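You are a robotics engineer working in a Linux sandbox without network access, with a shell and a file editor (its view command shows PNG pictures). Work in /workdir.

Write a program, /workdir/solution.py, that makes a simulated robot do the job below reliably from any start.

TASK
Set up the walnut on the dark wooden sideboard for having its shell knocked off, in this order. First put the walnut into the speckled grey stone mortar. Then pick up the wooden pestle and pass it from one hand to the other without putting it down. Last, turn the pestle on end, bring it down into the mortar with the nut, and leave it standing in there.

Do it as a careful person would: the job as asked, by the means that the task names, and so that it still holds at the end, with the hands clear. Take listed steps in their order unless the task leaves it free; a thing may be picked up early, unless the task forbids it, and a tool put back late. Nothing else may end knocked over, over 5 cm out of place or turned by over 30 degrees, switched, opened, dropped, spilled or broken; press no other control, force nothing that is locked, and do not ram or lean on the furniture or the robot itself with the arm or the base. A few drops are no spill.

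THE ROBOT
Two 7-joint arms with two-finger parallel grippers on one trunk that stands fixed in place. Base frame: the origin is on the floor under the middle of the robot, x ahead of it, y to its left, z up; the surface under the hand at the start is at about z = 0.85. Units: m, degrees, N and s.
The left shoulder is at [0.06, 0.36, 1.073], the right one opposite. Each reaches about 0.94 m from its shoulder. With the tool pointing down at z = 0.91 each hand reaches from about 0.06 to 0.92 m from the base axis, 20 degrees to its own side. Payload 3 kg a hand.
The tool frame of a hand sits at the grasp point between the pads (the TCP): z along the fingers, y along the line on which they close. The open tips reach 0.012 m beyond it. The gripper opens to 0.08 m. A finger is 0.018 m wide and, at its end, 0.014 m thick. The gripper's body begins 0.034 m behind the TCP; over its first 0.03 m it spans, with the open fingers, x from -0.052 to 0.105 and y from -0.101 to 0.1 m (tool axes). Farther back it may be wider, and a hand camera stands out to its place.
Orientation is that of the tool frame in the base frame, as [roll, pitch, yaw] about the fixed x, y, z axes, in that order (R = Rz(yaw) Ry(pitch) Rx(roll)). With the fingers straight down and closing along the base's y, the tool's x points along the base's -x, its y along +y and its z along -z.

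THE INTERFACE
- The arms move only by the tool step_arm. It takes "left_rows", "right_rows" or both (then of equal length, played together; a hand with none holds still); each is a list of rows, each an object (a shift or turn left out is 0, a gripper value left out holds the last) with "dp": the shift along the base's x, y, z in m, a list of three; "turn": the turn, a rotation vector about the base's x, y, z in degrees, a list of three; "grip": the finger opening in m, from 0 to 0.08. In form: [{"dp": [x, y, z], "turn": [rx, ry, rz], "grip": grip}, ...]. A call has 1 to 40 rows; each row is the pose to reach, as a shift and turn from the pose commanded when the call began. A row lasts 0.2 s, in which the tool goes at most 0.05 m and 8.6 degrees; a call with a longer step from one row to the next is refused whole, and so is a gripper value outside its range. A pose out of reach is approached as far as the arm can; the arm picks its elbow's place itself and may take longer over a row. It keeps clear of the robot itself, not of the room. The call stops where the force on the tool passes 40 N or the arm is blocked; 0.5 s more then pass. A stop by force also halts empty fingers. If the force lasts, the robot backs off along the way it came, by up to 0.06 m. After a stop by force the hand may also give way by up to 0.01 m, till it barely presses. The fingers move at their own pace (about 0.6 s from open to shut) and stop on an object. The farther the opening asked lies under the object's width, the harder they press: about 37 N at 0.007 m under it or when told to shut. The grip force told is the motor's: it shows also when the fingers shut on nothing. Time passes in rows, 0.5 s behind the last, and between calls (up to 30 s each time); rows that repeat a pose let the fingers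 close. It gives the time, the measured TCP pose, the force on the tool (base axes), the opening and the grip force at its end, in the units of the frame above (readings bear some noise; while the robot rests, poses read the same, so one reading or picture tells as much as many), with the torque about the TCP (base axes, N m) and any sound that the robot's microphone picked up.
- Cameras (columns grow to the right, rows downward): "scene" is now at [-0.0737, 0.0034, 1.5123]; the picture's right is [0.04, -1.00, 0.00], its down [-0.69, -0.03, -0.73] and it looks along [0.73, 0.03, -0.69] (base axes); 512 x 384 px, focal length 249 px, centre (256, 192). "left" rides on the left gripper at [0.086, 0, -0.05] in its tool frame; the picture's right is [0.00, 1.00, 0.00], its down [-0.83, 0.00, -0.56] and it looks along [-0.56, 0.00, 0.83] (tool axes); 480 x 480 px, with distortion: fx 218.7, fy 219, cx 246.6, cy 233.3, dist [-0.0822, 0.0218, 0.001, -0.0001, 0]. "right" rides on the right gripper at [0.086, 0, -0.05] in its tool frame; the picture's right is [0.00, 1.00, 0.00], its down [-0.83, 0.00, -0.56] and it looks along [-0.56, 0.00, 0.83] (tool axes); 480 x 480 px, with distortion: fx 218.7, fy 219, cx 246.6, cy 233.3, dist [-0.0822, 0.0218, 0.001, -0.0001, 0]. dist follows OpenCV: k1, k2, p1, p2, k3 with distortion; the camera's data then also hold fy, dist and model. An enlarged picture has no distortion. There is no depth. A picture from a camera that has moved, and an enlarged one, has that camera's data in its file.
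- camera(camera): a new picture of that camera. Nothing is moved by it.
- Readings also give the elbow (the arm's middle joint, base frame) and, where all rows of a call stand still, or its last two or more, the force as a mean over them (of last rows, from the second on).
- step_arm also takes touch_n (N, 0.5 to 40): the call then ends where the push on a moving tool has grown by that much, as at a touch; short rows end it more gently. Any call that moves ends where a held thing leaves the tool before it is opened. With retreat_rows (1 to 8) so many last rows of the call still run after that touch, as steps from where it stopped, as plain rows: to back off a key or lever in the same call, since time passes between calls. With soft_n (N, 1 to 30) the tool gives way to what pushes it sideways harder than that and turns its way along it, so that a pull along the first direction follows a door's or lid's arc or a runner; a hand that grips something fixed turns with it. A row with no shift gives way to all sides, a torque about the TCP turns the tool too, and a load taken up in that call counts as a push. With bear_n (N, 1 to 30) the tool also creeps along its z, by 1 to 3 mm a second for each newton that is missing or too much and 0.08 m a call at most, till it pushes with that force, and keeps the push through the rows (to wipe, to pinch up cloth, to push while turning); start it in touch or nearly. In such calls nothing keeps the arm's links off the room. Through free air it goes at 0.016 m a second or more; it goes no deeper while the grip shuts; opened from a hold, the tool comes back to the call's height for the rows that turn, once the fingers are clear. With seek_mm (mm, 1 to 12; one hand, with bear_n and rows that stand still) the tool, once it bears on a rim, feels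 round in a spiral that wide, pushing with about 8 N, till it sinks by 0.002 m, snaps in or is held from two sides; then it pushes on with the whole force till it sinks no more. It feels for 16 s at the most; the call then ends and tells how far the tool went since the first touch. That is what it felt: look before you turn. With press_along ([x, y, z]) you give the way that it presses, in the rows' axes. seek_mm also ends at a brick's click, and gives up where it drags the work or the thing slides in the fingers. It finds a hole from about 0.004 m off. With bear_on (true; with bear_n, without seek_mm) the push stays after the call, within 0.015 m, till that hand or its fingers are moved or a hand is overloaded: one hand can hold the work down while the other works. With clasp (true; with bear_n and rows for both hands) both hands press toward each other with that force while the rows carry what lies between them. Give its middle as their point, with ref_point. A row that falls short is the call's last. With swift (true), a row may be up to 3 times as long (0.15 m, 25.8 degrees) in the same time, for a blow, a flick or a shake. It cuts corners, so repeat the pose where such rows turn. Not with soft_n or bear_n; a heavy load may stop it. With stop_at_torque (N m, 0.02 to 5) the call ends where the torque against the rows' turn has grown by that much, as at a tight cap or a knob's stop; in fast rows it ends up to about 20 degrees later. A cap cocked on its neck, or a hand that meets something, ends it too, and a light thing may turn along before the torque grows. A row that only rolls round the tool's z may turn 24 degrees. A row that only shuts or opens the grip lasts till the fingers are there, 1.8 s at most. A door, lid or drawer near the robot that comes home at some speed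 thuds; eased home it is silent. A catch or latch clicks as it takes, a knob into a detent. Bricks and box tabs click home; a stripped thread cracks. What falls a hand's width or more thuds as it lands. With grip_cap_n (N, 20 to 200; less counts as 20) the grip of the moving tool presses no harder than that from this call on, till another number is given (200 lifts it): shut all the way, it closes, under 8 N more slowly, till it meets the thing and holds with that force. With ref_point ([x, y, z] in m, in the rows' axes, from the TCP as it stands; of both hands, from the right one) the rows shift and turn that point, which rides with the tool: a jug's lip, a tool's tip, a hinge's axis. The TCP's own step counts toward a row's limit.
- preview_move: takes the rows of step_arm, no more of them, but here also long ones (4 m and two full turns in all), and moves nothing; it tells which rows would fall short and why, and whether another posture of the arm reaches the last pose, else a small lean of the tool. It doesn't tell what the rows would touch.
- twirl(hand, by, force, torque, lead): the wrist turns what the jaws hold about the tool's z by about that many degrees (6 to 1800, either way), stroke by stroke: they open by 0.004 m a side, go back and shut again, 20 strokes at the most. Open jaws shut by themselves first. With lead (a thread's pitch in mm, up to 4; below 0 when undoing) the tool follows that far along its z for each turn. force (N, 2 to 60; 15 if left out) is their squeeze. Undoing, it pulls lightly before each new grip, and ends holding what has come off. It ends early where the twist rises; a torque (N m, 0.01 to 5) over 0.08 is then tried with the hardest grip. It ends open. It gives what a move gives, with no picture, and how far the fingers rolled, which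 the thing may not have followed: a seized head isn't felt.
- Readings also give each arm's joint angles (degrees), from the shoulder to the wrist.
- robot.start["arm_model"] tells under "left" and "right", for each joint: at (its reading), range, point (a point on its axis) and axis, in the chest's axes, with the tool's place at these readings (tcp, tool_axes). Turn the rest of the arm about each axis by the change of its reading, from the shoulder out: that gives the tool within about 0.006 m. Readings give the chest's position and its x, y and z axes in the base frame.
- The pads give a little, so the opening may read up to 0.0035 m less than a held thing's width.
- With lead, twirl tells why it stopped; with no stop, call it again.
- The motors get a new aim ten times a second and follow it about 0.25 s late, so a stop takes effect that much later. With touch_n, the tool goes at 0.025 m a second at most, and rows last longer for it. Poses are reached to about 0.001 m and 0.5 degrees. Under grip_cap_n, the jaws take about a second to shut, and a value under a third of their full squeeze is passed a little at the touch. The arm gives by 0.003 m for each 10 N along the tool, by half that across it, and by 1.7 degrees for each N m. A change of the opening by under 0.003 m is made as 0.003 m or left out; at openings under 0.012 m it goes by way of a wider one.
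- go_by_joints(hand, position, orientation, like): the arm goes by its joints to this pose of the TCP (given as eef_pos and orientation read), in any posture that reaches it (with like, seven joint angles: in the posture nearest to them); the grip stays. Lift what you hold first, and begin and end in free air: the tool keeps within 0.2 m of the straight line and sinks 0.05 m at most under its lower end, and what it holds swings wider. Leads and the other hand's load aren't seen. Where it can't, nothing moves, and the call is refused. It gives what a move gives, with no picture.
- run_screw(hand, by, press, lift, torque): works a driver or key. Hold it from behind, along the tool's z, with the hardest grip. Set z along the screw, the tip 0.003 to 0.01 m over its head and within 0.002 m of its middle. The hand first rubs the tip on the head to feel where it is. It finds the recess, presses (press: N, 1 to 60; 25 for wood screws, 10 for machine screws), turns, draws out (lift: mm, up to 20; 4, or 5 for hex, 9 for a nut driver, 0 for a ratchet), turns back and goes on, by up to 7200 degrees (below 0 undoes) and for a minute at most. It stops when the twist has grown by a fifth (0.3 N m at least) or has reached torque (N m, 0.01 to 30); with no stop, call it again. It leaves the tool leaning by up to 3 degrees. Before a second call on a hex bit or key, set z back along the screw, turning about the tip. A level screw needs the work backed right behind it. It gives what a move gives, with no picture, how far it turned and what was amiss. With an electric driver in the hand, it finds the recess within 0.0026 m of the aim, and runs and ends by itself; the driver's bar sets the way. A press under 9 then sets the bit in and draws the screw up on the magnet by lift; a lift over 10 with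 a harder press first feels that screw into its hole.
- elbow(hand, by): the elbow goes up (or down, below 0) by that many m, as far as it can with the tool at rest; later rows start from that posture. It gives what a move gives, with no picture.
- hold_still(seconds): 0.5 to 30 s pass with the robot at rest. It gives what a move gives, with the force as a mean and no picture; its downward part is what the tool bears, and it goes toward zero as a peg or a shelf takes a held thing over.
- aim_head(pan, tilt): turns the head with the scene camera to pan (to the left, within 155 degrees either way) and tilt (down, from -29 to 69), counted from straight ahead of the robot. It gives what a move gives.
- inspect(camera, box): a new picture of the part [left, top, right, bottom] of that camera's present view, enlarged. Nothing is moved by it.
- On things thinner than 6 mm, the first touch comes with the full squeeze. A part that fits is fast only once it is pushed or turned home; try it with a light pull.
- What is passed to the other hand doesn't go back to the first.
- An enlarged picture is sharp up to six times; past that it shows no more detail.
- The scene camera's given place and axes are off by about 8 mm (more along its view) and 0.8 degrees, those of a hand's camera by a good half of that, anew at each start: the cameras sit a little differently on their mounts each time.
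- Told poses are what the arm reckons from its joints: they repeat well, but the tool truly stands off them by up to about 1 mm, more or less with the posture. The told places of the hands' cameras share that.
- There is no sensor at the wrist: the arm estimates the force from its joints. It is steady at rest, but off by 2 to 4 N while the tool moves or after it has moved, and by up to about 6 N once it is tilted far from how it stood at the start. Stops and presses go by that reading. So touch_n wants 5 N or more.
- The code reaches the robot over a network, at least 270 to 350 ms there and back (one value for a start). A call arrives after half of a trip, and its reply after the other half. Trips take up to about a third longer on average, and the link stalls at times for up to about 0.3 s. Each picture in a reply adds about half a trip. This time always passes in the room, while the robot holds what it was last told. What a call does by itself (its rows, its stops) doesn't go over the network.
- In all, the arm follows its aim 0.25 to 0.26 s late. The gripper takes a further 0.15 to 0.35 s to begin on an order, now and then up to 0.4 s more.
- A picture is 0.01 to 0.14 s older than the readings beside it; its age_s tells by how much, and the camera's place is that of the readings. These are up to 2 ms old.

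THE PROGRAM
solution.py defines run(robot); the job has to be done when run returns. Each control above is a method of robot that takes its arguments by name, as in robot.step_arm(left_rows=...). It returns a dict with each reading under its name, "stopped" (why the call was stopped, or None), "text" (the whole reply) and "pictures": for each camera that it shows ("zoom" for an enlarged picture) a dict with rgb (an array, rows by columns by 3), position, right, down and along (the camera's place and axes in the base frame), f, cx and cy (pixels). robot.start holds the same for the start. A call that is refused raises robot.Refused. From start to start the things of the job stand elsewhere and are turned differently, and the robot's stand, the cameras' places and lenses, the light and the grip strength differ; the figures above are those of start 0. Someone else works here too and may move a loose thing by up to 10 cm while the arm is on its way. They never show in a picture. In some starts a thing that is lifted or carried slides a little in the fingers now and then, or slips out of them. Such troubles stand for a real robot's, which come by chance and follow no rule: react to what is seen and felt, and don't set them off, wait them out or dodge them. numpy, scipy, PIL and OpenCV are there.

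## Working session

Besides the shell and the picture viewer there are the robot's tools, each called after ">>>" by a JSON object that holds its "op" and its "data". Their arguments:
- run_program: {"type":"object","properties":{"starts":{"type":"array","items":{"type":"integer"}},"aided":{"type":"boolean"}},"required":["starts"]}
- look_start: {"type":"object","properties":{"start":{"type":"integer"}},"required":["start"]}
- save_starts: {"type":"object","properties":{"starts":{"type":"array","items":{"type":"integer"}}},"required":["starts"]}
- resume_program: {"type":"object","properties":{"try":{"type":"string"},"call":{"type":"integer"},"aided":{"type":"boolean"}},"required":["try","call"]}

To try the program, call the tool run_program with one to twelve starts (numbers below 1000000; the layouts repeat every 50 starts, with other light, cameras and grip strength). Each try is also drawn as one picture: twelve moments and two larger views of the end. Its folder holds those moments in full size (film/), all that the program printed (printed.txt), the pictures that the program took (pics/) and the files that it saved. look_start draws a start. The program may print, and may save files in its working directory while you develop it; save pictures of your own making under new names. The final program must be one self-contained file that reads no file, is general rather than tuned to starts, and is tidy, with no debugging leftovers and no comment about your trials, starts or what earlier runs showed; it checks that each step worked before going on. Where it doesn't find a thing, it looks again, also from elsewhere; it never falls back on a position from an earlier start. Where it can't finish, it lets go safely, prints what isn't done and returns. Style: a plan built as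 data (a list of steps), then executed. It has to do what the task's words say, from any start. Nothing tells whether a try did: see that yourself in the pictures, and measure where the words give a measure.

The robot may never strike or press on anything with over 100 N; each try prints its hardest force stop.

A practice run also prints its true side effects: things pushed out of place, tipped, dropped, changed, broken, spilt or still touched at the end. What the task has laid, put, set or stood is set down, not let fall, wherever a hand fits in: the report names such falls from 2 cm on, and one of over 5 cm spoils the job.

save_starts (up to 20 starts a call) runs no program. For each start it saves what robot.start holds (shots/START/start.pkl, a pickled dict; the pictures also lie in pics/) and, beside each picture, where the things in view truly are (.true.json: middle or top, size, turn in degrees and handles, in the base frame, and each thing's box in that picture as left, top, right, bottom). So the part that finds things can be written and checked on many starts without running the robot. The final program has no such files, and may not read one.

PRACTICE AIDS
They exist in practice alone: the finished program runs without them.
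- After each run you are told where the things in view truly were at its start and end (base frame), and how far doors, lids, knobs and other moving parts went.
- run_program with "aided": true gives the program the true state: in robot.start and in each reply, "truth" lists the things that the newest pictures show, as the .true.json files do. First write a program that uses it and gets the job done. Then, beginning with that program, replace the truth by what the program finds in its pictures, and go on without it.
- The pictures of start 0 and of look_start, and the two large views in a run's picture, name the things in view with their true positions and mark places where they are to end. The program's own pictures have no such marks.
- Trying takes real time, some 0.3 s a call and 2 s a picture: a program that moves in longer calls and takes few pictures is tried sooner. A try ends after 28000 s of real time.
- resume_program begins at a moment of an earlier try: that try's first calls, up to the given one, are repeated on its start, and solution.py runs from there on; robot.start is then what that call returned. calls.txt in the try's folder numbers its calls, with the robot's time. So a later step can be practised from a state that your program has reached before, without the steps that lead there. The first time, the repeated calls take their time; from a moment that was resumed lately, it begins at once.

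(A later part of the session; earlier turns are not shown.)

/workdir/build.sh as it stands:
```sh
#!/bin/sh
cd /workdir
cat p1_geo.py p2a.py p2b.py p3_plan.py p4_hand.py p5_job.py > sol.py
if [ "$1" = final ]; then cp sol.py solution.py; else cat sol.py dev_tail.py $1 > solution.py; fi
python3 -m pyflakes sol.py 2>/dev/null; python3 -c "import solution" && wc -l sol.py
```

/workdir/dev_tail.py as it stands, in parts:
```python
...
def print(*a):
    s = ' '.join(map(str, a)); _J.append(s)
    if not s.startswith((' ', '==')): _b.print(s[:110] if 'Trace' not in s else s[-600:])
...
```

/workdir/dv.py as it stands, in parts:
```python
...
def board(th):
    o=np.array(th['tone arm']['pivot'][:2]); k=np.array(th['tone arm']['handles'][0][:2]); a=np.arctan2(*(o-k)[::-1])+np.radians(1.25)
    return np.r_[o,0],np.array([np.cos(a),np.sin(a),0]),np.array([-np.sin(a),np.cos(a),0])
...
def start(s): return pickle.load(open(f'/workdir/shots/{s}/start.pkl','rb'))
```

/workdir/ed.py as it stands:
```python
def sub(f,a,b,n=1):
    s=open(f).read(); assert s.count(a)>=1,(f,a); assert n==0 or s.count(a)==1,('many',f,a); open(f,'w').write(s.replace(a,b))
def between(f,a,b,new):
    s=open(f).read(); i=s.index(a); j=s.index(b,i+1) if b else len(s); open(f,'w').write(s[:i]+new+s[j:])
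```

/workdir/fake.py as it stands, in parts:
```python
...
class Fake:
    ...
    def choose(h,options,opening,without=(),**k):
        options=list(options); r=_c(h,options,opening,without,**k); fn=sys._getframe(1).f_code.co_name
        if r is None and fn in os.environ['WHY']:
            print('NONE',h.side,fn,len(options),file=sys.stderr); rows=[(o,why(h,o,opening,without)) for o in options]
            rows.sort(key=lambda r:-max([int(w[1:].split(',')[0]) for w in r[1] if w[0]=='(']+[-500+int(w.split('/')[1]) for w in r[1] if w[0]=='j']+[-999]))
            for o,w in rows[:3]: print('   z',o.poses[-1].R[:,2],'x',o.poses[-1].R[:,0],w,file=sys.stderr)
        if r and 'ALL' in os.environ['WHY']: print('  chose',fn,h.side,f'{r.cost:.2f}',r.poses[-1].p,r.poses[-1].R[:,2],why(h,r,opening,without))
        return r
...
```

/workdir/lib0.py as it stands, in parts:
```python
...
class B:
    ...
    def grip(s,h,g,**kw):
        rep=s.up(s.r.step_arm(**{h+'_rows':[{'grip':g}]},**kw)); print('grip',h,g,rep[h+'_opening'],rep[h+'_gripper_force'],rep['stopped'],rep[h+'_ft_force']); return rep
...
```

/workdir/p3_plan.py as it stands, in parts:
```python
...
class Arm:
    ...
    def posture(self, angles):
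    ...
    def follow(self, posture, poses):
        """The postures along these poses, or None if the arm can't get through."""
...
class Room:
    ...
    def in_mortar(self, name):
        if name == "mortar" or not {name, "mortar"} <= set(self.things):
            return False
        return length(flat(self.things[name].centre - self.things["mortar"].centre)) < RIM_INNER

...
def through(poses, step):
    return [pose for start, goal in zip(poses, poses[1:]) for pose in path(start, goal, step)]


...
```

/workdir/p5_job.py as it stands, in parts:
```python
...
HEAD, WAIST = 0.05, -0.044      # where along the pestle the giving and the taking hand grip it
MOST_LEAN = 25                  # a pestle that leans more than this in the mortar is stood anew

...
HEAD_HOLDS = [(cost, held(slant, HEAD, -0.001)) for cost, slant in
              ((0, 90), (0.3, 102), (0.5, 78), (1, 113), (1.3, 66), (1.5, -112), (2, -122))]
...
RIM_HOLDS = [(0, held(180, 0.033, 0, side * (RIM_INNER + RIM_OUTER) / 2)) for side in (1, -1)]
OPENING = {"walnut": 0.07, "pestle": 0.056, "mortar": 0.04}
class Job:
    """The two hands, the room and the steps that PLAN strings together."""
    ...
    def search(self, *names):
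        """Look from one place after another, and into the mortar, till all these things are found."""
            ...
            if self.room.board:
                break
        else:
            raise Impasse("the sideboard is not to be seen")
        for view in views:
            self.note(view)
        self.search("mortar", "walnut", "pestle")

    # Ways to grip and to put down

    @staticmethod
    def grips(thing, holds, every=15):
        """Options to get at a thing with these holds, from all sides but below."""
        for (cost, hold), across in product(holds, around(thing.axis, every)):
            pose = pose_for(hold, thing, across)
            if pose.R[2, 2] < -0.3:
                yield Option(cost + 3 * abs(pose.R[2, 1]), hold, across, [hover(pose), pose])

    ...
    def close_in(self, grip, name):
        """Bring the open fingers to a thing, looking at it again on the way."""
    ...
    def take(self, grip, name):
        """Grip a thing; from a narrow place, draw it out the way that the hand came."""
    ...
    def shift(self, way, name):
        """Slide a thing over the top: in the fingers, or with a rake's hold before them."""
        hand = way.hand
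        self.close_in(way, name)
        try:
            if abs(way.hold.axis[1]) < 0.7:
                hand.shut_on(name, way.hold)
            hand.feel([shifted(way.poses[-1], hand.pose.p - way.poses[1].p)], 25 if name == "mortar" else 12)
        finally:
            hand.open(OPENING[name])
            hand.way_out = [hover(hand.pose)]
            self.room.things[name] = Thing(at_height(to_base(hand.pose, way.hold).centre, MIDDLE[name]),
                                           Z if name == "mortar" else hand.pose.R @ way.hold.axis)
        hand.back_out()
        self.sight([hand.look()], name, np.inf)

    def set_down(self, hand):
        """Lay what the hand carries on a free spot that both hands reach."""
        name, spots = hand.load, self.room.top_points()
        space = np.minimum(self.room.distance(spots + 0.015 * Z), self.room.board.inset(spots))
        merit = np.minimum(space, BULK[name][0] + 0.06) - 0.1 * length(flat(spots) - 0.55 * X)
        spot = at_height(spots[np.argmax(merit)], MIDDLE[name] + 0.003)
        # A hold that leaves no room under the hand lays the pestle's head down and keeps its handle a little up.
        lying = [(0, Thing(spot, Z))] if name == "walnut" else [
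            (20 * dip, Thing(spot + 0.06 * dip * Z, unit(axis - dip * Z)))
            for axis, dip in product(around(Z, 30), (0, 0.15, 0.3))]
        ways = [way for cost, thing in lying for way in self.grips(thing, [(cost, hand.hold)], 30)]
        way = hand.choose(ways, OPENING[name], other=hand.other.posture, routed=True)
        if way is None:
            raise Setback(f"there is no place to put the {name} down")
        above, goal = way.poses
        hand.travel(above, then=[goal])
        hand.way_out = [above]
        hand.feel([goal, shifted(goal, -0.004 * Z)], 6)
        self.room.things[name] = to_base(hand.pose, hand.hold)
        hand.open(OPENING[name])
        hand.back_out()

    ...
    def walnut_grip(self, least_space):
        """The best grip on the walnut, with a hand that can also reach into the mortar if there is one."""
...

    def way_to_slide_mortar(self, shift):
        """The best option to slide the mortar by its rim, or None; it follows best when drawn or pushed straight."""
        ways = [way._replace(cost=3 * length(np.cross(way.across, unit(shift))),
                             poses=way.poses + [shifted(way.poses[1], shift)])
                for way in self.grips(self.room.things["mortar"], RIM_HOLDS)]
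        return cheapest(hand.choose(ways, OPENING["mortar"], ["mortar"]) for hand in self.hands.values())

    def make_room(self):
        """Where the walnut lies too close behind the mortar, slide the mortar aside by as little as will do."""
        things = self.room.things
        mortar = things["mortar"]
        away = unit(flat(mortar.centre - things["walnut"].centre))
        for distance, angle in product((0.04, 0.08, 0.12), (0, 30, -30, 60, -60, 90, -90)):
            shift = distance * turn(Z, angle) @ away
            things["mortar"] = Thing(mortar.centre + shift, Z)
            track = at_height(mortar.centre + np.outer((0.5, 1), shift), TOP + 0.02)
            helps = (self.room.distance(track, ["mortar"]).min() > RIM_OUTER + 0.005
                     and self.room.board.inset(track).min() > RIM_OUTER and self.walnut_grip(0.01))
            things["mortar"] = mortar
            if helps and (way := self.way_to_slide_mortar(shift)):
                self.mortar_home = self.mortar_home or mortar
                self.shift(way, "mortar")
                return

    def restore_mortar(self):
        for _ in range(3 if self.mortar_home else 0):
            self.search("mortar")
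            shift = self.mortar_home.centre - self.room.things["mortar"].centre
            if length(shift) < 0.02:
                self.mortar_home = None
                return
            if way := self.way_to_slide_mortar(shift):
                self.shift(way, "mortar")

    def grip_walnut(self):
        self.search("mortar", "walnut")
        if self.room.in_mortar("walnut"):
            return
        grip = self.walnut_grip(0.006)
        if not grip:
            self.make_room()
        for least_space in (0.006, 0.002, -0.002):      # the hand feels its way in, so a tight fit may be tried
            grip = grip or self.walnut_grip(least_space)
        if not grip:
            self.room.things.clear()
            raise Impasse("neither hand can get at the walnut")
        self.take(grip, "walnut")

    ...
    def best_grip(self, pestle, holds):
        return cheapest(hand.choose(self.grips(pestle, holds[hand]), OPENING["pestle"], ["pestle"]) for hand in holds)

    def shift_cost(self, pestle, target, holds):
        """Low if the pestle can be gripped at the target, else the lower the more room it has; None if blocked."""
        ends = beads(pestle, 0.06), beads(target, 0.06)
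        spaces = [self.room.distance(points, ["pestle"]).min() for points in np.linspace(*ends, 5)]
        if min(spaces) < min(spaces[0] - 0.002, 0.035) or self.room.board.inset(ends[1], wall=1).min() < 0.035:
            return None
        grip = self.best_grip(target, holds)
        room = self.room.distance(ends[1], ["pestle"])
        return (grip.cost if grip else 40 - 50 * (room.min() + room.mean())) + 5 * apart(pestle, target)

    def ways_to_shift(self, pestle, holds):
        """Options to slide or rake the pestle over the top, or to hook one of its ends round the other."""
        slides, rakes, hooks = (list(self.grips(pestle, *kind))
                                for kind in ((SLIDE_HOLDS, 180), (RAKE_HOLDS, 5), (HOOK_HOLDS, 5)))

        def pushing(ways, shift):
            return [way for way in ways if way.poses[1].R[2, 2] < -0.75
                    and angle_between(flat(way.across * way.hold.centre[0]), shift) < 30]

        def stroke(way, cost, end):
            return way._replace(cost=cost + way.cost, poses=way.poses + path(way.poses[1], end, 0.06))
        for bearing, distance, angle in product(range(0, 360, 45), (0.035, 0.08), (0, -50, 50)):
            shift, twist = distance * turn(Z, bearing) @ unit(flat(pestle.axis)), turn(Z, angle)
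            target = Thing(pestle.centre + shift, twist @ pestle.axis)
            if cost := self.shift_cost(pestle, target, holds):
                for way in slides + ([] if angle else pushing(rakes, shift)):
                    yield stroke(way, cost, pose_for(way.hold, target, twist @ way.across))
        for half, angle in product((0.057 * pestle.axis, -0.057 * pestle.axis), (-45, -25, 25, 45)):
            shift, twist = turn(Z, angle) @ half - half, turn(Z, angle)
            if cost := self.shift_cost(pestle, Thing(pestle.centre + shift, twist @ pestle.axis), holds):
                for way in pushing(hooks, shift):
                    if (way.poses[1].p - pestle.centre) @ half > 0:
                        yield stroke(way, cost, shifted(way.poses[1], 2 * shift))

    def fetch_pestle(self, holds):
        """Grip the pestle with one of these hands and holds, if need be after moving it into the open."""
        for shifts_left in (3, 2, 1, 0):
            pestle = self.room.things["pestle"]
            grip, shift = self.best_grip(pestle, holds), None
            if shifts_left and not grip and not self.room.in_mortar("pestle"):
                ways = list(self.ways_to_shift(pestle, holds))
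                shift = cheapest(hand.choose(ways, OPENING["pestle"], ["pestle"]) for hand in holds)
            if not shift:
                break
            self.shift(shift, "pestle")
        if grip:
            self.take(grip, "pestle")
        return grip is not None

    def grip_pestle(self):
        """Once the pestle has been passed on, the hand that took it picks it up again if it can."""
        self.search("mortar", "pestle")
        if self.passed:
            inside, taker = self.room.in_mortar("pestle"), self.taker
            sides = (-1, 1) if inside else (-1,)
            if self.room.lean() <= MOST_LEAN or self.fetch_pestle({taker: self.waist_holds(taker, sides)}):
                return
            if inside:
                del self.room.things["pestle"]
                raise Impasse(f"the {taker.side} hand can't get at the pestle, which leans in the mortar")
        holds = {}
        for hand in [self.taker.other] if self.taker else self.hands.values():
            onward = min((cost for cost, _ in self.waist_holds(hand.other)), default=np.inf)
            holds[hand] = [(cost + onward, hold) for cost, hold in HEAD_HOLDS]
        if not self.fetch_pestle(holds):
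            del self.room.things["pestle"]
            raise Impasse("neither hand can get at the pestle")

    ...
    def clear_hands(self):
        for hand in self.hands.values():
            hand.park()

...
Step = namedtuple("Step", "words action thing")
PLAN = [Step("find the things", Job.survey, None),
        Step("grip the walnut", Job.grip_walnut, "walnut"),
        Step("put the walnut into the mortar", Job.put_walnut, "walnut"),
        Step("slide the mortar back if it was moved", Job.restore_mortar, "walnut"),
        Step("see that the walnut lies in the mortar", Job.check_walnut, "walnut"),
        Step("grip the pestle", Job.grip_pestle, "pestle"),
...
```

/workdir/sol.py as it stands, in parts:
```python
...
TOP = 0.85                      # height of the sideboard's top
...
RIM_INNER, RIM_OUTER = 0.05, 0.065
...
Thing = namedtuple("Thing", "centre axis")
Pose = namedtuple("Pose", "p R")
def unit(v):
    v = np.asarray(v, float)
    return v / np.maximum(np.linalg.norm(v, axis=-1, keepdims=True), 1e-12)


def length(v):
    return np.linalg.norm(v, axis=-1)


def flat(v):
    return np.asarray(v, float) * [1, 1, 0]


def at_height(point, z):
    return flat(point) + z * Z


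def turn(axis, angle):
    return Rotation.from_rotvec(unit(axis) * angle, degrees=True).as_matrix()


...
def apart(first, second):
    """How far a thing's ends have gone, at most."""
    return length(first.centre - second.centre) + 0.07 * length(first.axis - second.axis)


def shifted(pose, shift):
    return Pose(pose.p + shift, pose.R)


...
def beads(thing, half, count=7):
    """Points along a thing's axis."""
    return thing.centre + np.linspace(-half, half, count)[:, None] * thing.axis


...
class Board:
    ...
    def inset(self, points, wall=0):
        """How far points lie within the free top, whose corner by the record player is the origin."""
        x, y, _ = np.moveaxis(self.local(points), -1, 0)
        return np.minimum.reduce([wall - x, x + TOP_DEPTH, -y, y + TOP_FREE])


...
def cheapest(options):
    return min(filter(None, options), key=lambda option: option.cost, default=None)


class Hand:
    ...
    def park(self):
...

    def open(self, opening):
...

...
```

View /workdir/v/a.png

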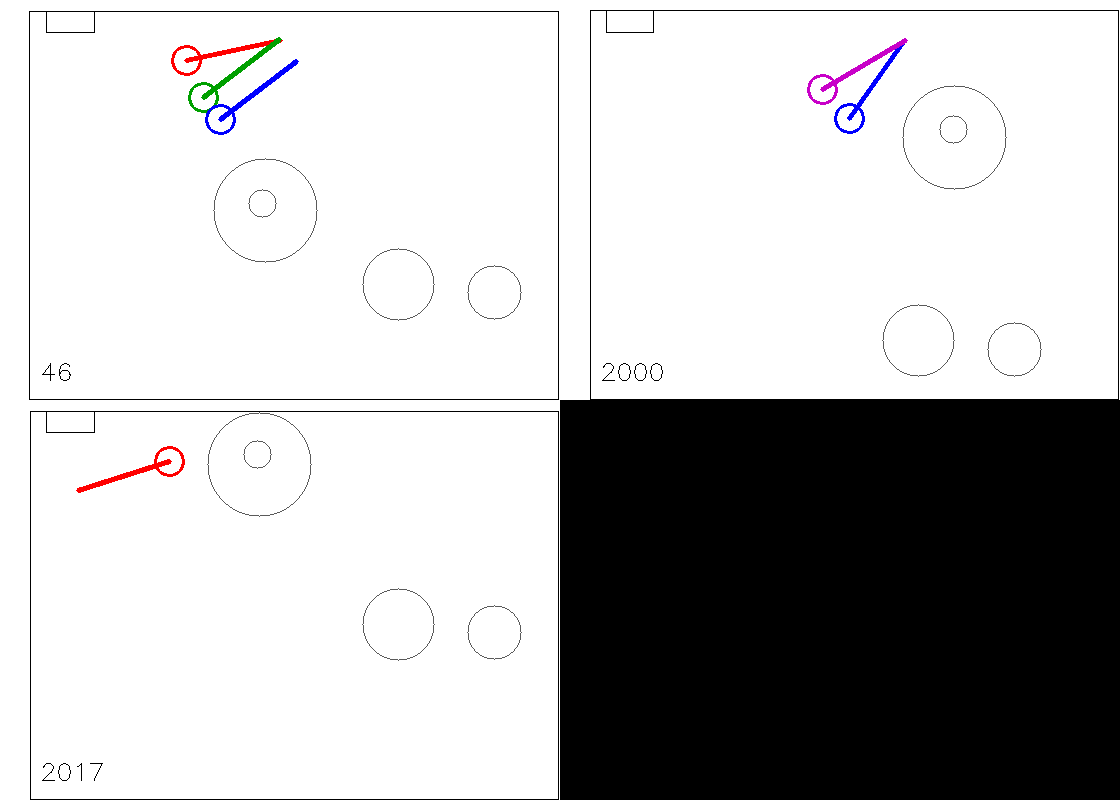

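```bash
cd /workdir && cat x_room.py | head -30; cat > t_room2.py <<'E'
import sys,re,numpy as np,cv2
src=open('fake.py').read().split("V=len(sys.argv)==2")[0]; ns=list(map(int,sys.argv[1:])); exec(src); V=0
for n in ns:
    F=Fake(n); j=Job(F); j.room.board=F.board; j.room.things={k:t for k,t in F.T.items() if k!='walnut'}; j.clear_hands()
    holds={h:HEAD_HOLDS for h in j.hands.values()}; m=F.T['mortar']; p=F.T['pestle']; away=unit(flat(m.centre-p.centre))
    for d,a in product((.04,.08),(0,45,-45,90,-90)):
        sh=d*turn(Z,a)@away; j.room.things['mortar']=m; can=bool(j.way_to_slide_mortar(sh)); j.room.things['mortar']=Thing(m.centre+sh,Z); t0=time.process_time()
        if F.board.inset(m.centre+sh)<.065: continue
        g=j.best_grip(p,holds); ways=list(j.ways_to_shift(p,holds)) if not g else []
        s=[cheapest(h.choose([w for w in ways if (abs(w.hold.centre[1])>.05)==hk],OPENING['pestle'],['pestle']) for h in holds) for hk in (0,1)]
        print(n,d,a,can,'grip',g and round(g.cost,1),'shift/hook',[x and round(x.cost,1) for x in s],f'{time.process_time()-t0:.0f}s',flush=True)
E
export OMP_NUM_THREADS=1; python3 t_room2.py 46 > /tmp/a.txt & python3 t_room2.py 2000 2017; wait; cat /tmp/a.txt
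```

```text
_wg = Job.walnut_grip
def _wg2(job, least):
    import sys
    if not job.mortar_home and sys._getframe(1).f_code.co_name == 'grip_walnut': return None
    return _wg(job, least)
Job.walnut_grip = _wg2
2000 0.04 0 True grip 4.4 shift/hook [None, None] 0s
2000 0.04 45 True grip 2.1 shift/hook [None, None] 0s
2000 0.04 -45 True grip None shift/hook [None, np.float64(40.6)] 5s
2000 0.04 90 True grip 2.1 shift/hook [None, None] 0s
2000 0.04 -90 True grip None shift/hook [None, np.float64(41.6)] 3s
2000 0.08 0 True grip 0.1 shift/hook [None, None] 0s
2000 0.08 45 True grip 0.1 shift/hook [None, None] 0s
2000 0.08 -45 True grip 2.8 shift/hook [None, None] 0s
2000 0.08 90 True grip 0.1 shift/hook [None, None] 0s
2000 0.08 -90 True grip None shift/hook [None, np.float64(41.6)] 4s
2017 0.04 -45 True grip None shift/hook [None, None] 4s
2017 0.04 -90 True grip None shift/hook [None, None] 4s
2017 0.08 -45 True grip None shift/hook [np.float64(7.2), None] 5s
2017 0.08 -90 True grip None shift/hook [None, None] 3s
46 0.04 0 True grip None shift/hook [None, np.float64(8.4)] 4s
46 0.04 45 True grip None shift/hook [None, np.float64(7.7)] 4s
46 0.04 -45 True grip None shift/hook [None, np.float64(8.9)] 4s
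46 0.04 90 True grip None shift/hook [None, np.float64(8.7)] 3s
46 0.04 -90 True grip None shift/hook [None, None] 3s
46 0.08 0 True grip None shift/hook [None, np.float64(6.9)] 5s
46 0.08 45 True grip None shift/hook [np.float64(6.2), np.float64(6.6)] 4s
46 0.08 -45 True grip None shift/hook [None, np.float64(7.4)] 5s
46 0.08 90 True grip None shift/hook [np.float64(38.4), np.float64(7.4)] 4s
46 0.08 -90 True grip None shift/hook [None, None] 3s
```

```bash
cd /workdir && cat > x_far.py <<'E'


def _far(job):
    for a in (0, 45, -45, 90, -90):
        way = job.way_to_slide_mortar(-0.09 * turn(Z, a) @ X)
        if way:
            return job.shift(way, "mortar")
PLAN[1:] = [Step("slide", _far, None), PLAN[-1]]
E
./build.sh x_far.py
```

```text
1632 sol.py
```

>>> {"op": "run_program", "data": {"starts": [46], "aided": true}}

```text
start 46: the program ran to its end; ended at 47 s after 22 calls; force stops 0; side effects: mortar was pushed out of place; picture: runs/030_start46/film.png
truly, at the start (base frame, m): walnut middle [0.776, -0.23, 0.865], turned 120.0 degrees; mortar middle [0.645, -0.015, 0.895], turned -154.0 degrees; boxwood pestle middle [0.848, 0.01, 0.866], turned 98.0 degrees; mortar top [0.645, -0.015, 0.874], turned -154.0 degrees; tone arm middle [0.634, 0.333, 0.969], turned to 0.0 degrees (shut 0.0, open 48.0); felt polishing block middle [0.522, -0.293, 0.872], turned -94.0 degrees; record player knob middle [0.45, 0.354, 0.896], turned to 0.0 degrees (shut 0.0, open 90.0); coffee bowl middle [0.776, -0.261, 1.585], turned -94.0 degrees; beeswax tin middle [0.541, -0.174, 0.865], turned -94.0 degrees
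truly, at the end (base frame, m): walnut middle [0.776, -0.23, 0.865], turned 120.0 degrees; mortar middle [0.492, -0.058, 0.895], turned -154.0 degrees; boxwood pestle middle [0.848, 0.01, 0.866], turned 98.0 degrees; mortar top [0.492, -0.058, 0.874], turned -154.0 degrees; record platter middle [0.643, 0.536, 0.945], turned to -0.0 degrees (shut 0.0, open 360.0); record player knob middle [0.45, 0.354, 0.896], turned to 0.0 degrees (shut 0.0, open 90.0); tone arm middle [0.634, 0.333, 0.969], turned to 0.0 degrees (shut 0.0, open 48.0); record player middle [0.64, 0.491, 0.904], turned -94.0 degrees; felt polishing block middle [0.522, -0.293, 0.872], turned -94.0 degrees
truly, parts that move: tone arm turns from 0 (shut) to 48 (open) degrees: 0 at the start, 0 to 0 on the way, 0 at the end; record player knob turns from 0 (shut) to 90 (open) degrees: 0 at the start, 0 to 0 on the way, 0 at the end; record platter turns from 0 (shut) to 360 (open) degrees: -0 at the start, -0 to -0 on the way, -0 at the end; right sideboard drawer slides from 0 (shut) to 316 (open) mm: 0 at the start, 0 to 0 on the way, 0 at the end; middle sideboard drawer slides from 0 (shut) to 316 (open) mm: 0 at the start, 0 to 0 on the way, 0 at the end
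Setback at 'slide': the mortar is 8 cm from where it was.
Done: the walnut is in the mortar, and the pestle has changed hands and stands in it.
```

```bash
cd /workdir && python3 - <<'E'
from ed import sub,between
s=open('p5_job.py').read()
i=s.index('    def way_to_slide_mortar'); j=s.index('    def grip_walnut')
s=s[:i]+s[j:]
new='''    def way_to_slide_mortar(self, shift):
        """The best option to slide the mortar by its rim, or None; it follows best when drawn or pushed straight."""
        ways = [way._replace(cost=3 * length(np.cross(way.across, unit(shift))),
                             poses=way.poses + [shifted(way.poses[1], shift)])
                for way in self.grips(self.room.things["mortar"], RIM_HOLDS)]
        return cheapest(hand.choose(ways, OPENING["mortar"], ["mortar"]) for hand in self.hands.values())

    def make_room(self, name, distances, enough):
        """Slide the mortar from its place, away from a thing, by as little as is enough; tells whether it did."""
        things, board = self.room.things, self.room.board
        mortar, home = things["mortar"], self.mortar_home or things["mortar"]
        moving = {"mortar": mortar, **{other: things[other] for other in things if self.room.in_mortar(other)}}

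        def moved(shift):
            return {other: Thing(thing.centre + shift, thing.axis) for other, thing in moving.items()}
        away = unit(flat(mortar.centre - things[name].centre))
        for distance, angle in product(distances, (0, 30, -30, 60, -60, 90, -90)):
            shift = home.centre + distance * turn(Z, angle) @ away - mortar.centre
            track = at_height(mortar.centre + np.outer((0.5, 1), shift), TOP + 0.02)
            space = min(self.room.distance(track, moving).min() - 0.005, board.inset(track).min())
            things.update(moved(shift))
            helps = space > RIM_OUTER and enough()
            things.update(moving)
            if helps and (way := self.way_to_slide_mortar(shift)):
                self.shift(way, "mortar")
                things.update(moved(things["mortar"].centre - mortar.centre))
                return True
        return False

    def restore_mortar(self):
        for _ in range(3 if self.mortar_home else 0):
            self.search("mortar")
            shift = self.mortar_home.centre - self.room.things["mortar"].centre
            if length(shift) < 0.02:
                return
            if way := self.way_to_slide_mortar(shift):
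                self.shift(way, "mortar")

'''
s=s.replace('    def set_down(self, hand):',new+'    def set_down(self, hand):')
open('p5_job.py','w').write(s)
sub('p5_job.py','''        self.close_in(way, name)
        try:
''','''        self.close_in(way, name)
        if name == "mortar":
            self.mortar_home = self.mortar_home or self.room.things[name]
        try:
''')
sub('p5_job.py','    # Ways to grip and to put down','    # Ways to grip, to slide and to put down')
sub('p5_job.py','''            self.make_room()
''','''            self.make_room("walnut", (0.04, 0.08, 0.12), lambda: self.walnut_grip(0.01))
''')
between('p5_job.py','    def shift_cost','    def ways_to_shift','''    def shift_cost(self, pestle, target, holds):
        """Low if the pestle can be gripped at the target, over UNSURE if it only has more room there, else None."""
        ends = beads(pestle, 0.06), beads(target, 0.06)
        spaces = np.array([self.room.distance(points, ["pestle"]) for points in np.linspace(*ends, 5)])
        if spaces.min() < min(spaces[0].min() - 0.002, 0.035) or self.room.board.inset(ends[1], wall=1).min() < 0.035:
            return None
        if grip := self.best_grip(target, holds):
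            return grip.cost + 5 * apart(pestle, target)
        before, *_, after = spaces.min(1) + spaces.mean(1)
        return UNSURE + 50 * (1 - after) if after > before + 0.005 else None

''')
between('p5_job.py','    def fetch_pestle','    def grip_pestle','''    def fetch_pestle(self, holds):
        """Grip the pestle with one of these hands and holds, if need be after moving it into the open."""
        def best_grip():
            return self.best_grip(self.room.things["pestle"], holds)

        def best_shift(most):
            ways = [way for way in self.ways_to_shift(self.room.things["pestle"], holds) if way.cost < most]
            return cheapest(hand.choose(ways, OPENING["pestle"], ["pestle"]) for hand in holds)
        for moves_left in range(4, -1, -1):
            if grip := best_grip():
                self.take(grip, "pestle")
                return True
            if not moves_left or self.room.in_mortar("pestle"):
                break
            shift = best_shift(np.inf)
            sure = shift and shift.cost < UNSURE
            if not sure and self.make_room("pestle", [MORTAR_LEEWAY], lambda: best_grip() or best_shift(UNSURE)):
                continue
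            if not shift:
                break
            self.shift(shift, "pestle")
        return False

''')
sub('p5_job.py','''MOST_LEAN = 25 ''','''MORTAR_LEEWAY = 0.04            # how far from its place the mortar may be left
UNSURE = 100                    # the cost of a move that doesn't yet lead to a grip
MOST_LEAN = 25 ''')
E
./build.sh; export OMP_NUM_THREADS=1; python3 t_shift.py 46 2000 22 35
```

```text
1649 sol.py
46 Rw sl180 lee47 | rel0 lee60 | Lm sl180 lee70 | rel0 lee63 | L hook+1:25 | Lp sl102 lee27 | Rp sl-35 lee43 | W0.31/0.1 | rel35 lee25
    [ -44. -254.] [848.  10.] [-0.21  0.98  0.04]
    [ -67. -264.] [825.   1.] [-0.6   0.8   0.04]
    [-350. -347.] [536. -60.] [-0. -0. -1.]
2000 Rw sl180 lee58 | rel0 lee42 | Lm sl180 lee28 | rel0 lee27 | Rp sl-122 lee22 | Lp sl-35 lee47 | W0.30/0.1 | rel35 lee50 | elb
    [ -81. -359.] [784.  66.] [-0.82  0.57  0.04]
    [-256. -483.] [616. -68.] [-0.  0. -1.]
22 Rw sl180 lee65 | rel0 lee60 | R hook+1:25 | Lp sl-122 lee27 | Rp sl-48 lee29 | W0.30/0.1 | rel48 lee37
    [ -47. -351.] [755.  -8.] [-0.05 -1.    0.04]
    [ -71. -345.] [731.  -1.] [-0.47 -0.88  0.04]
    [-319. -335.] [484.  19.] [-0. -0. -1.]
35 Rw sl180 lee45 | rel0 lee54 | R rake | Lp sl90 lee47 | Rp sl-35 lee50 | W0.30/0.1 | rel35 lee50
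    [ -86. -352.] [709. -71.] [-0.04  1.    0.04]
    [-121. -354.] [674. -70.] [-0.04  1.    0.05]
    [-378. -228.] [428.  76.] [-0. -0. -1.]
```

View /workdir/v/a.png

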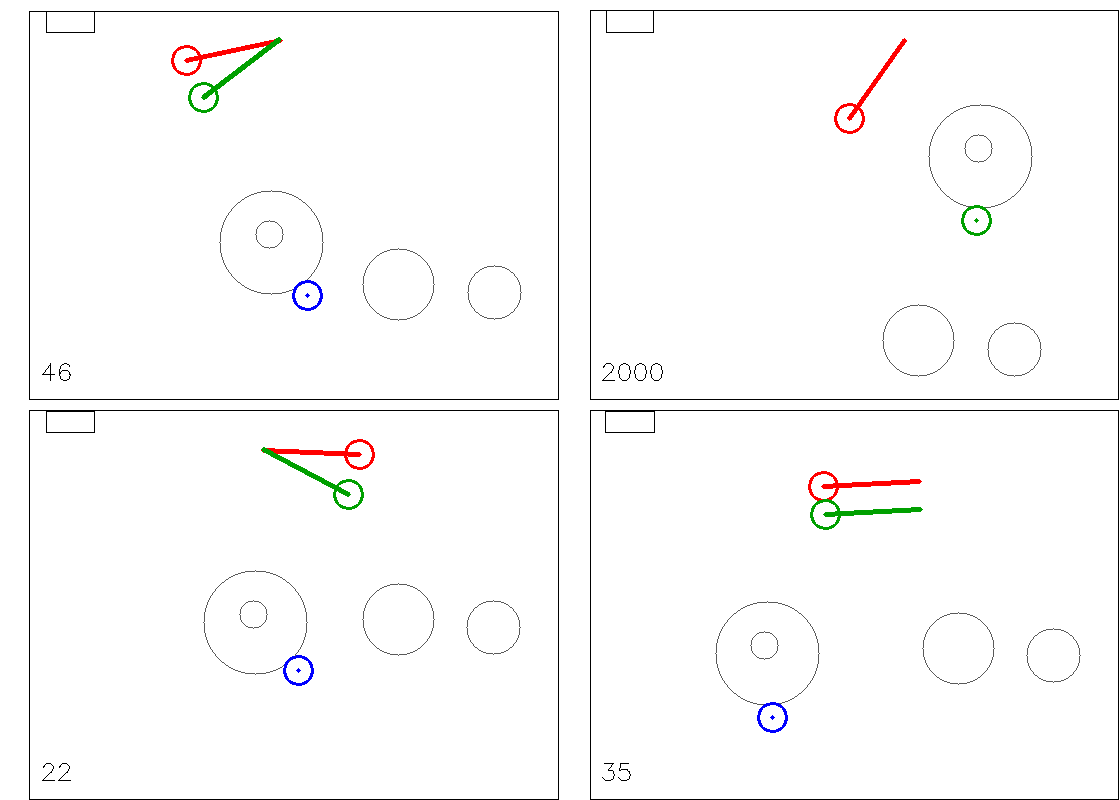

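>>> {"op": "run_program", "data": {"starts": [46,22,45], "aided": true}}

```text
start 46: the program ran to its end; ended at 181 s after 73 calls; force stops 0; side effects: none; picture: runs/031_start46/film.png
truly, at the start (base frame, m): walnut middle [0.776, -0.23, 0.865], turned 120.0 degrees; mortar middle [0.645, -0.015, 0.895], turned -154.0 degrees; boxwood pestle middle [0.848, 0.01, 0.866], turned 98.0 degrees; mortar top [0.645, -0.015, 0.874], turned -154.0 degrees; tone arm middle [0.634, 0.333, 0.969], turned to 0.0 degrees (shut 0.0, open 48.0); felt polishing block middle [0.522, -0.293, 0.872], turned -94.0 degrees; record player knob middle [0.45, 0.354, 0.896], turned to 0.0 degrees (shut 0.0, open 90.0); coffee bowl middle [0.776, -0.261, 1.585], turned -94.0 degrees; beeswax tin middle [0.541, -0.174, 0.865], turned -94.0 degrees
truly, at the end (base frame, m): walnut middle [0.625, -0.019, 0.889], turned 118.0 degrees; mortar middle [0.607, -0.019, 0.895], turned -153.0 degrees; boxwood pestle middle [0.59, -0.019, 0.948], turned 42.0 degrees; mortar top [0.607, -0.019, 0.874], turned -153.0 degrees; record platter middle [0.643, 0.536, 0.945], turned to -0.0 degrees (shut 0.0, open 360.0); record player knob middle [0.45, 0.354, 0.896], turned to 0.0 degrees (shut 0.0, open 90.0); tone arm middle [0.634, 0.333, 0.969], turned to 0.0 degrees (shut 0.0, open 48.0); record player middle [0.64, 0.491, 0.904], turned -94.0 degrees; felt polishing block middle [0.522, -0.293, 0.872], turned -94.0 degrees
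truly, parts that move: tone arm turns from 0 (shut) to 48 (open) degrees: 0 at the start, 0 to 0 on the way, 0 at the end; record player knob turns from 0 (shut) to 90 (open) degrees: 0 at the start, 0 to 0 on the way, 0 at the end; record platter turns from 0 (shut) to 360 (open) degrees: -0 at the start, -0 to -0 on the way, -0 at the end; right sideboard drawer slides from 0 (shut) to 316 (open) mm: 0 at the start, 0 to 0 on the way, 0 at the end; middle sideboard drawer slides from 0 (shut) to 316 (open) mm: 0 at the start, 0 to 0 on the way, 0 at the end
Done: the walnut is in the mortar, and the pestle has changed hands and stands in it.

start 22: the program ran to its end; ended at 179 s after 72 calls; force stops 0; side effects: none; picture: runs/031_start22/film.png
truly, at the start (base frame, m): walnut middle [0.639, -0.108, 0.865], turned -97.0 degrees; mortar middle [0.545, 0.07, 0.895], turned -150.0 degrees; boxwood pestle middle [0.755, -0.008, 0.866], turned -95.0 degrees; mortar top [0.545, 0.07, 0.874], turned -150.0 degrees; tone arm middle [0.535, 0.404, 0.969], turned to 0.0 degrees (shut 0.0, open 48.0); felt polishing block middle [0.528, -0.228, 0.872], turned -92.0 degrees; record player plug middle [0.817, 0.291, 0.97], turned -92.0 degrees; beeswax tin middle [0.543, -0.109, 0.865], turned -92.0 degrees; record player knob middle [0.351, 0.419, 0.896], turned to 0.0 degrees (shut 0.0, open 90.0)
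truly, at the end (base frame, m): walnut middle [0.565, 0.071, 0.889], turned 20.0 degrees; mortar middle [0.546, 0.071, 0.895], turned -148.0 degrees; boxwood pestle middle [0.529, 0.069, 0.948], turned 47.0 degrees; tone arm middle [0.535, 0.404, 0.969], turned to 0.0 degrees (shut 0.0, open 48.0); record platter middle [0.538, 0.607, 0.945], turned to -0.0 degrees (shut 0.0, open 360.0); record player middle [0.536, 0.562, 0.904], turned -92.0 degrees; record player knob middle [0.351, 0.419, 0.896], turned to 0.0 degrees (shut 0.0, open 90.0); felt polishing block middle [0.528, -0.228, 0.872], turned -92.0 degrees
truly, parts that move: tone arm turns from 0 (shut) to 48 (open) degrees: 0 at the start, 0 to 0 on the way, 0 at the end; record player knob turns from 0 (shut) to 90 (open) degrees: 0 at the start, 0 to 0 on the way, 0 at the end; record platter turns from 0 (shut) to 360 (open) degrees: -0 at the start, -0 to -0 on the way, -0 at the end; right sideboard drawer slides from 0 (shut) to 316 (open) mm: 0 at the start, 0 to 0 on the way, 0 at the end; middle sideboard drawer slides from 0 (shut) to 316 (open) mm: 0 at the start, 0 to 0 on the way, 0 at the end
Setback at 'grip the walnut': the walnut is 7 cm from where it was.
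Done: the walnut is in the mortar, and the pestle has changed hands and stands in it.

start 45: the program ran to its end; ended at 233 s after 94 calls; force stops 0; side effects: none; picture: runs/031_start45/film.png
truly, at the start (base frame, m): walnut middle [0.674, 0.138, 0.865], turned -86.0 degrees; mortar middle [0.509, 0.337, 0.895], turned 70.0 degrees; boxwood pestle middle [0.508, 0.038, 0.866], turned 178.0 degrees; mortar top [0.509, 0.337, 0.874], turned 70.0 degrees; tone arm middle [0.482, 0.518, 0.969], turned to 0.0 degrees (shut 0.0, open 48.0); record player knob middle [0.298, 0.504, 0.896], turned to 0.0 degrees (shut 0.0, open 90.0); record platter middle [0.454, 0.719, 0.945], turned to -0.0 degrees (shut 0.0, open 360.0); beeswax tin middle [0.375, -0.01, 0.865], turned -83.0 degrees; record player middle [0.459, 0.674, 0.904], turned -83.0 degrees; felt polishing block middle [0.379, -0.131, 0.872], turned -83.0 degrees
truly, at the end (base frame, m): walnut middle [0.523, 0.351, 0.889], turned -35.0 degrees; mortar middle [0.509, 0.338, 0.895], turned 70.0 degrees; boxwood pestle middle [0.497, 0.328, 0.948], turned -89.0 degrees; tone arm middle [0.482, 0.518, 0.969], turned to 0.0 degrees (shut 0.0, open 48.0); record player knob middle [0.298, 0.504, 0.896], turned to 0.0 degrees (shut 0.0, open 90.0); record platter middle [0.454, 0.719, 0.945], turned to -0.0 degrees (shut 0.0, open 360.0); record player middle [0.459, 0.674, 0.904], turned -83.0 degrees; record player plug middle [0.778, 0.449, 0.97], turned -83.0 degrees; record player cord middle [0.731, 0.512, 0.87]
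truly, parts that move: tone arm turns from 0 (shut) to 48 (open) degrees: 0 at the start, 0 to 0 on the way, 0 at the end; record player knob turns from 0 (shut) to 90 (open) degrees: 0 at the start, 0 to 0 on the way, 0 at the end; record platter turns from 0 (shut) to 360 (open) degrees: -0 at the start, -0 to -0 on the way, -0 at the end; right sideboard drawer slides from 0 (shut) to 316 (open) mm: 0 at the start, 0 to 0 on the way, 0 at the end; middle sideboard drawer slides from 0 (shut) to 316 (open) mm: 0 at the start, 0 to 0 on the way, 0 at the end; left sideboard drawer slides from 0 (shut) to 316 (open) mm: -0 at the start, -0 to -0 on the way, -0 at the end
Setback at 'lift the pestle and pass it to the other hand': the pestle has left the right hand.
Setback at 'lift the pestle and pass it to the other hand': the pestle has left the right hand.
Setback at 'lift the pestle and pass it to the other hand': the pestle has left the right hand.
Setback at 'lift the pestle and pass it to the other hand': the pestle has left the left hand.
Done: the walnut is in the mortar, and the pestle has changed hands and stands in it.
```

```bash
cd /workdir && python3 fake.py 37 2>&1 | cut -c1-150 | awk '!s[$0]++' | tail -22
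```

```text
left 8 [0.51 0.29 0.99] [ 25. -15. -14. 153. -47.  31. -95.]
left 7 [0.49 0.19 0.95] [ 32.  -2.  -3. 140. -32.  50. -59.]
right 18 [0.41 0.06 1.  ] [ 64.   6.  -4. 150.  32. -27. -57.]
right 15 [0.45 0.1  0.95] [ 59.  19.  -3. 140.  22. -29. -50.]
right 1 [0.45 0.1  0.95] [ 59.  19.  -3. 140.  22. -29. -50.]
left 1 [0.49 0.19 0.95] [ 32.  -2.  -3. 140. -32.  50. -59.]
left 3 [0.49 0.21 0.99] [ 31.  -7.  -4. 139. -30.  55. -64.]
left 14 [0.58 0.21 1.18] [ 29. -15. -14. 126.  11.  48. -37.]
right 21 [0.66 0.03 1.08] [  86.   28.  -57.  114.   -1.    7. -147.]
right 7 [0.72 0.04 1.04] [  69.   37.  -42.  102.    4.    6. -151.]
right 15 [0.73 0.04 0.99] [  67.   41.  -40.  102.    5.    2. -150.]
right 1 [0.73 0.04 0.99] [  67.   41.  -40.  102.    5.    2. -150.]
right 5 [0.66 0.03 1.05] [  85.   30.  -55.  116.    2.    3. -148.]
left 11 [0.42 0.52 1.15] [  2. -32. -21. 136. -12.  75. -13.]
right 21 [0.45 0.1  1.05] [ 96.   7. -36. 136.  50. -15. -74.]
Setback at 'take the hands clear': the right hand has no free way.
right 1 [0.45 0.1  1.05] [117.   9. -64. 141.  19. -14. -45.]
right 1 [0.45 0.1  1.05] [118.   9. -64. 141.  18. -14. -44.]
right 1 [0.45 0.1  1.05] [117.   9. -63. 141.  20. -14. -46.]
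While letting go: the right hand has no free way.
Not done: take the hands clear.
37 197s cpu23 Rw sl180 lee64 | rel6 lee20 | elb | Lp sl66 lee29 | Rp sl-48 lee4 | W0.36/0.6 | rel48 lee35 | elb | elb | elb | elb | elb | elb | elb | 
```

```bash
cd /workdir; cat lg.sh; ./lg.sh 031_start46 | sed -n 22,52p | cut -c1-190
```

```text
#!/bin/sh
# lg.sh run [from-pattern] : compact log
sed -e 's/ \+/ /g' -e 's/q\[[^]]*\]//' -e 's/STOP stopped in row \([0-9]*\) ([a-z ]*): the \(.\{18\}\).\{0,36\}/STOP r\1 \2/' -e 's/ tin:[^)]*)//' -e 's/ [0-9.]*s$//' -e 's/array//' /workdir/runs/$1/log.txt | sed -n "/${2:-==}/,\$p" | grep -v '^ [0-9]* look [a-z]*$' | cut -c1-170
 17 t40 R n1 [654 -16 909] o35.8/0 F[-0.5 1.1 0.3]  walnut@[0.656, -0.015, 0.889]/118/0 
 19 t43 R n5 [646 -15 976] o38.7/0 F[-0.2 0.2 -1.5]  
== slide the mortar back if it was moved (cpu 9s)
== see that the walnut lies in the mortar (cpu 9s)
 20 t45 R n6 [ 684 -14 1150] o80.0/0 F[ 0.4 -0.9 -1.6]  
 21 look right mount [ 0.7 -2.2 2.5 0.1] q1.00
 found mortar:[-1.3 0.1 0. ](0.93) pestle:[-4.3 0.9 -0. ] yaw 99.3/98.0 tilt 2.6/2(0.93)
 in mortar walnut:[-1.8 0.9 0.5]
== grip the pestle (cpu 10s)
 22 t57 R n17 [ 420 -520 1150] o80.0/0 F[-1.5 0.5 -1.5]  
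 23 t62 L n17 [586 -14 998] o40.0/0 F[-1.1 0. 1.3]  
 found mortar:[ 0.6 -0.2 0. ](1.00)
 25 t65 L n6 [588 -15 973] o40.0/0 F[-1. 0.2 2. ]  
 found mortar:[ 0.9 -0.3 0. ](0.95) block:[-3.1 3.9 0. ](0.68)
 27 t69 L n10 [589 -15 928] o40.0/0 F[-1. 0.9 2.1]  
 28 t71 L n1 [589 -15 928] o17.0/31 F[-1.5 3. 1.8]  
 29 t73 L n8 [551 -19 929] o17.0/31 F[3.6 2.2 1.1]  walnut@[0.624, -0.019, 0.889]/120/0 mortar@[0.607, -0.019, 0.895]/-154/0 
 30 t74 L n1 [549 -20 928] o39.8/0 F[-0.4 -0.2 0.7]  
 31 t77 L n4 [550 -22 997] o39.8/0 F[ 0. -0.6 0.8]  
 found mortar:[ 0.3 -0.4 0. ](0.91) block:[7.7 2.2 0. ](0.62)
 33 t86 L n18 [815 90 985] o55.8/0 F[ 1. 1.7 -1. ]  
 found pestle:[ 0.1 0.6 -0. ] yaw 98.6/98.0 tilt 2.6/2(0.95)
 35 t91 L n14 [843 94 924] o55.8/0 F[-0.4 1.2 -0.6]  
 found
 37 t94 L n9 [862 100 885] o55.8/0 F[-0.6 0.4 -0.2]  
 38 t98 L n10 [815 82 884] o55.8/0 F[ 0.6 0.7 -0.9]  pestle@[0.819, -0.005, 0.866]/116/2 
 39 t99 L n1 [816 83 884] o55.8/0 F[ 0.7 1.1 -1.2]  
 40 t101 L n7 [775 71 984] o55.8/0 F[ 1. 0.8 -1.1]  
 found pestle:[ 0.5 1.2 -0. ] yaw 117.1/116.0 tilt 2.6/2(0.95)
 42 t106 L n13 [780 72 986] o55.8/0 F[1.5 1.6 0.6]  
 found pestle:[ 0.4 1.2 -0. ] yaw 116.7/116.0 tilt 2.6/2(0.96)
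```

```bash
cd /workdir && cat > t_p37.py <<'E'
import sys,numpy as np
src=open('fake.py').read().split("V=len(sys.argv)==2")[0]; exec(src); V=0
F=Fake(37); j=Job(F); j.room.board=F.board; j.room.things={k:t for k,t in F.T.items() if k not in('walnut','pestle')}; j.hands['left'].park()
h=j.hands['right']; print(h.arm.limits.T, F.start['arm_model']['right']['range'])
for q in ([85,30,-55,116,2,3,-148],[96,7,-36,136,50,-15,-74]):
    P=h.arm.posture(np.array(q,float)); h.arm.limits=h.arm.limits*0+[-999,999]
    a,b=P.tool,h.rest
    for name,via in dict(straight=[],turnfirst=[Pose(at_height(a.p,b.p[2]),b.R)],movefirst=[Pose(b.p,a.R)],mid=[Pose(np.array([.5,-.2,b.p[2]]),b.R)]).items():
        Q=h.arm.follow(P,through([a]+via+[b],.035))
        if not Q: print(name,None); continue
        A=np.array([p.angles for p in Q]); print(name,A.min(0).round(),A.max(0).round(),A[-1].round())
E
python3 t_p37.py
```

```text
[[-100.  -99.  -80.   34. -164.  -33. -209.]
 [ 110.   99.   80.  174.  164.  179.  119.]] [[-164.0, 164.0], [-99.0, 99.0], [-164.0, 164.0], [6.0, 174.0], [-164.0, 164.0], [-33.0, 179.0], [-209.0, 119.0]]
straight [  65.  -77.  -77.  119.  -59.    4. -334.] [ 102.   26.  -52.  141.   -2.  108. -153.] [  65.  -77.  -52.  131.  -54.  108. -334.]
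turnfirst [  17.  -37.  -54.   61.  -19.    5. -366.] [  83.   33.   -9.  136.    5.   87. -152.] [  17.  -37.  -33.  136.  -19.   77. -366.]
movefirst [  89.   15. -230.  122.  -40.   -6. -347.] [ 227.   58.  -60.  168.    0.   90. -149.] [ 227.   56. -230.  133.  -40.   90. -347.]
mid [  55.  -64.  -56.  117.  -46.    5. -341.] [  88.   27.  -50.  134.   -1.   97. -152.] [  55.  -64.  -52.  132.  -46.   97. -341.]
straight [ 129.    9. -158.  134.   12.   -7.  -96.] [173.  47. -78. 155.  79.  75. -35.] [ 129.   33. -158.  136.   12.   75.  -35.]
turnfirst [ 117.   13. -155.   94.   14.   -5.  -79.] [142.  46. -69. 139.  65.  88.  23.] [ 126.   33. -155.  136.   14.   75.  -37.]
movefirst [ -29.  -53.  -37.  136.    2.  -19. -128.] [ 96.   1.   4. 169.  80.  73. -26.] [-29. -30.   4. 136.   2.  73. -26.]
mid [ 121.   11. -151.  123.   16.   -6.  -85.] [154.  40. -73. 139.  69.  80.  -5.] [ 121.   35. -151.  136.   16.   76.  -39.]
```

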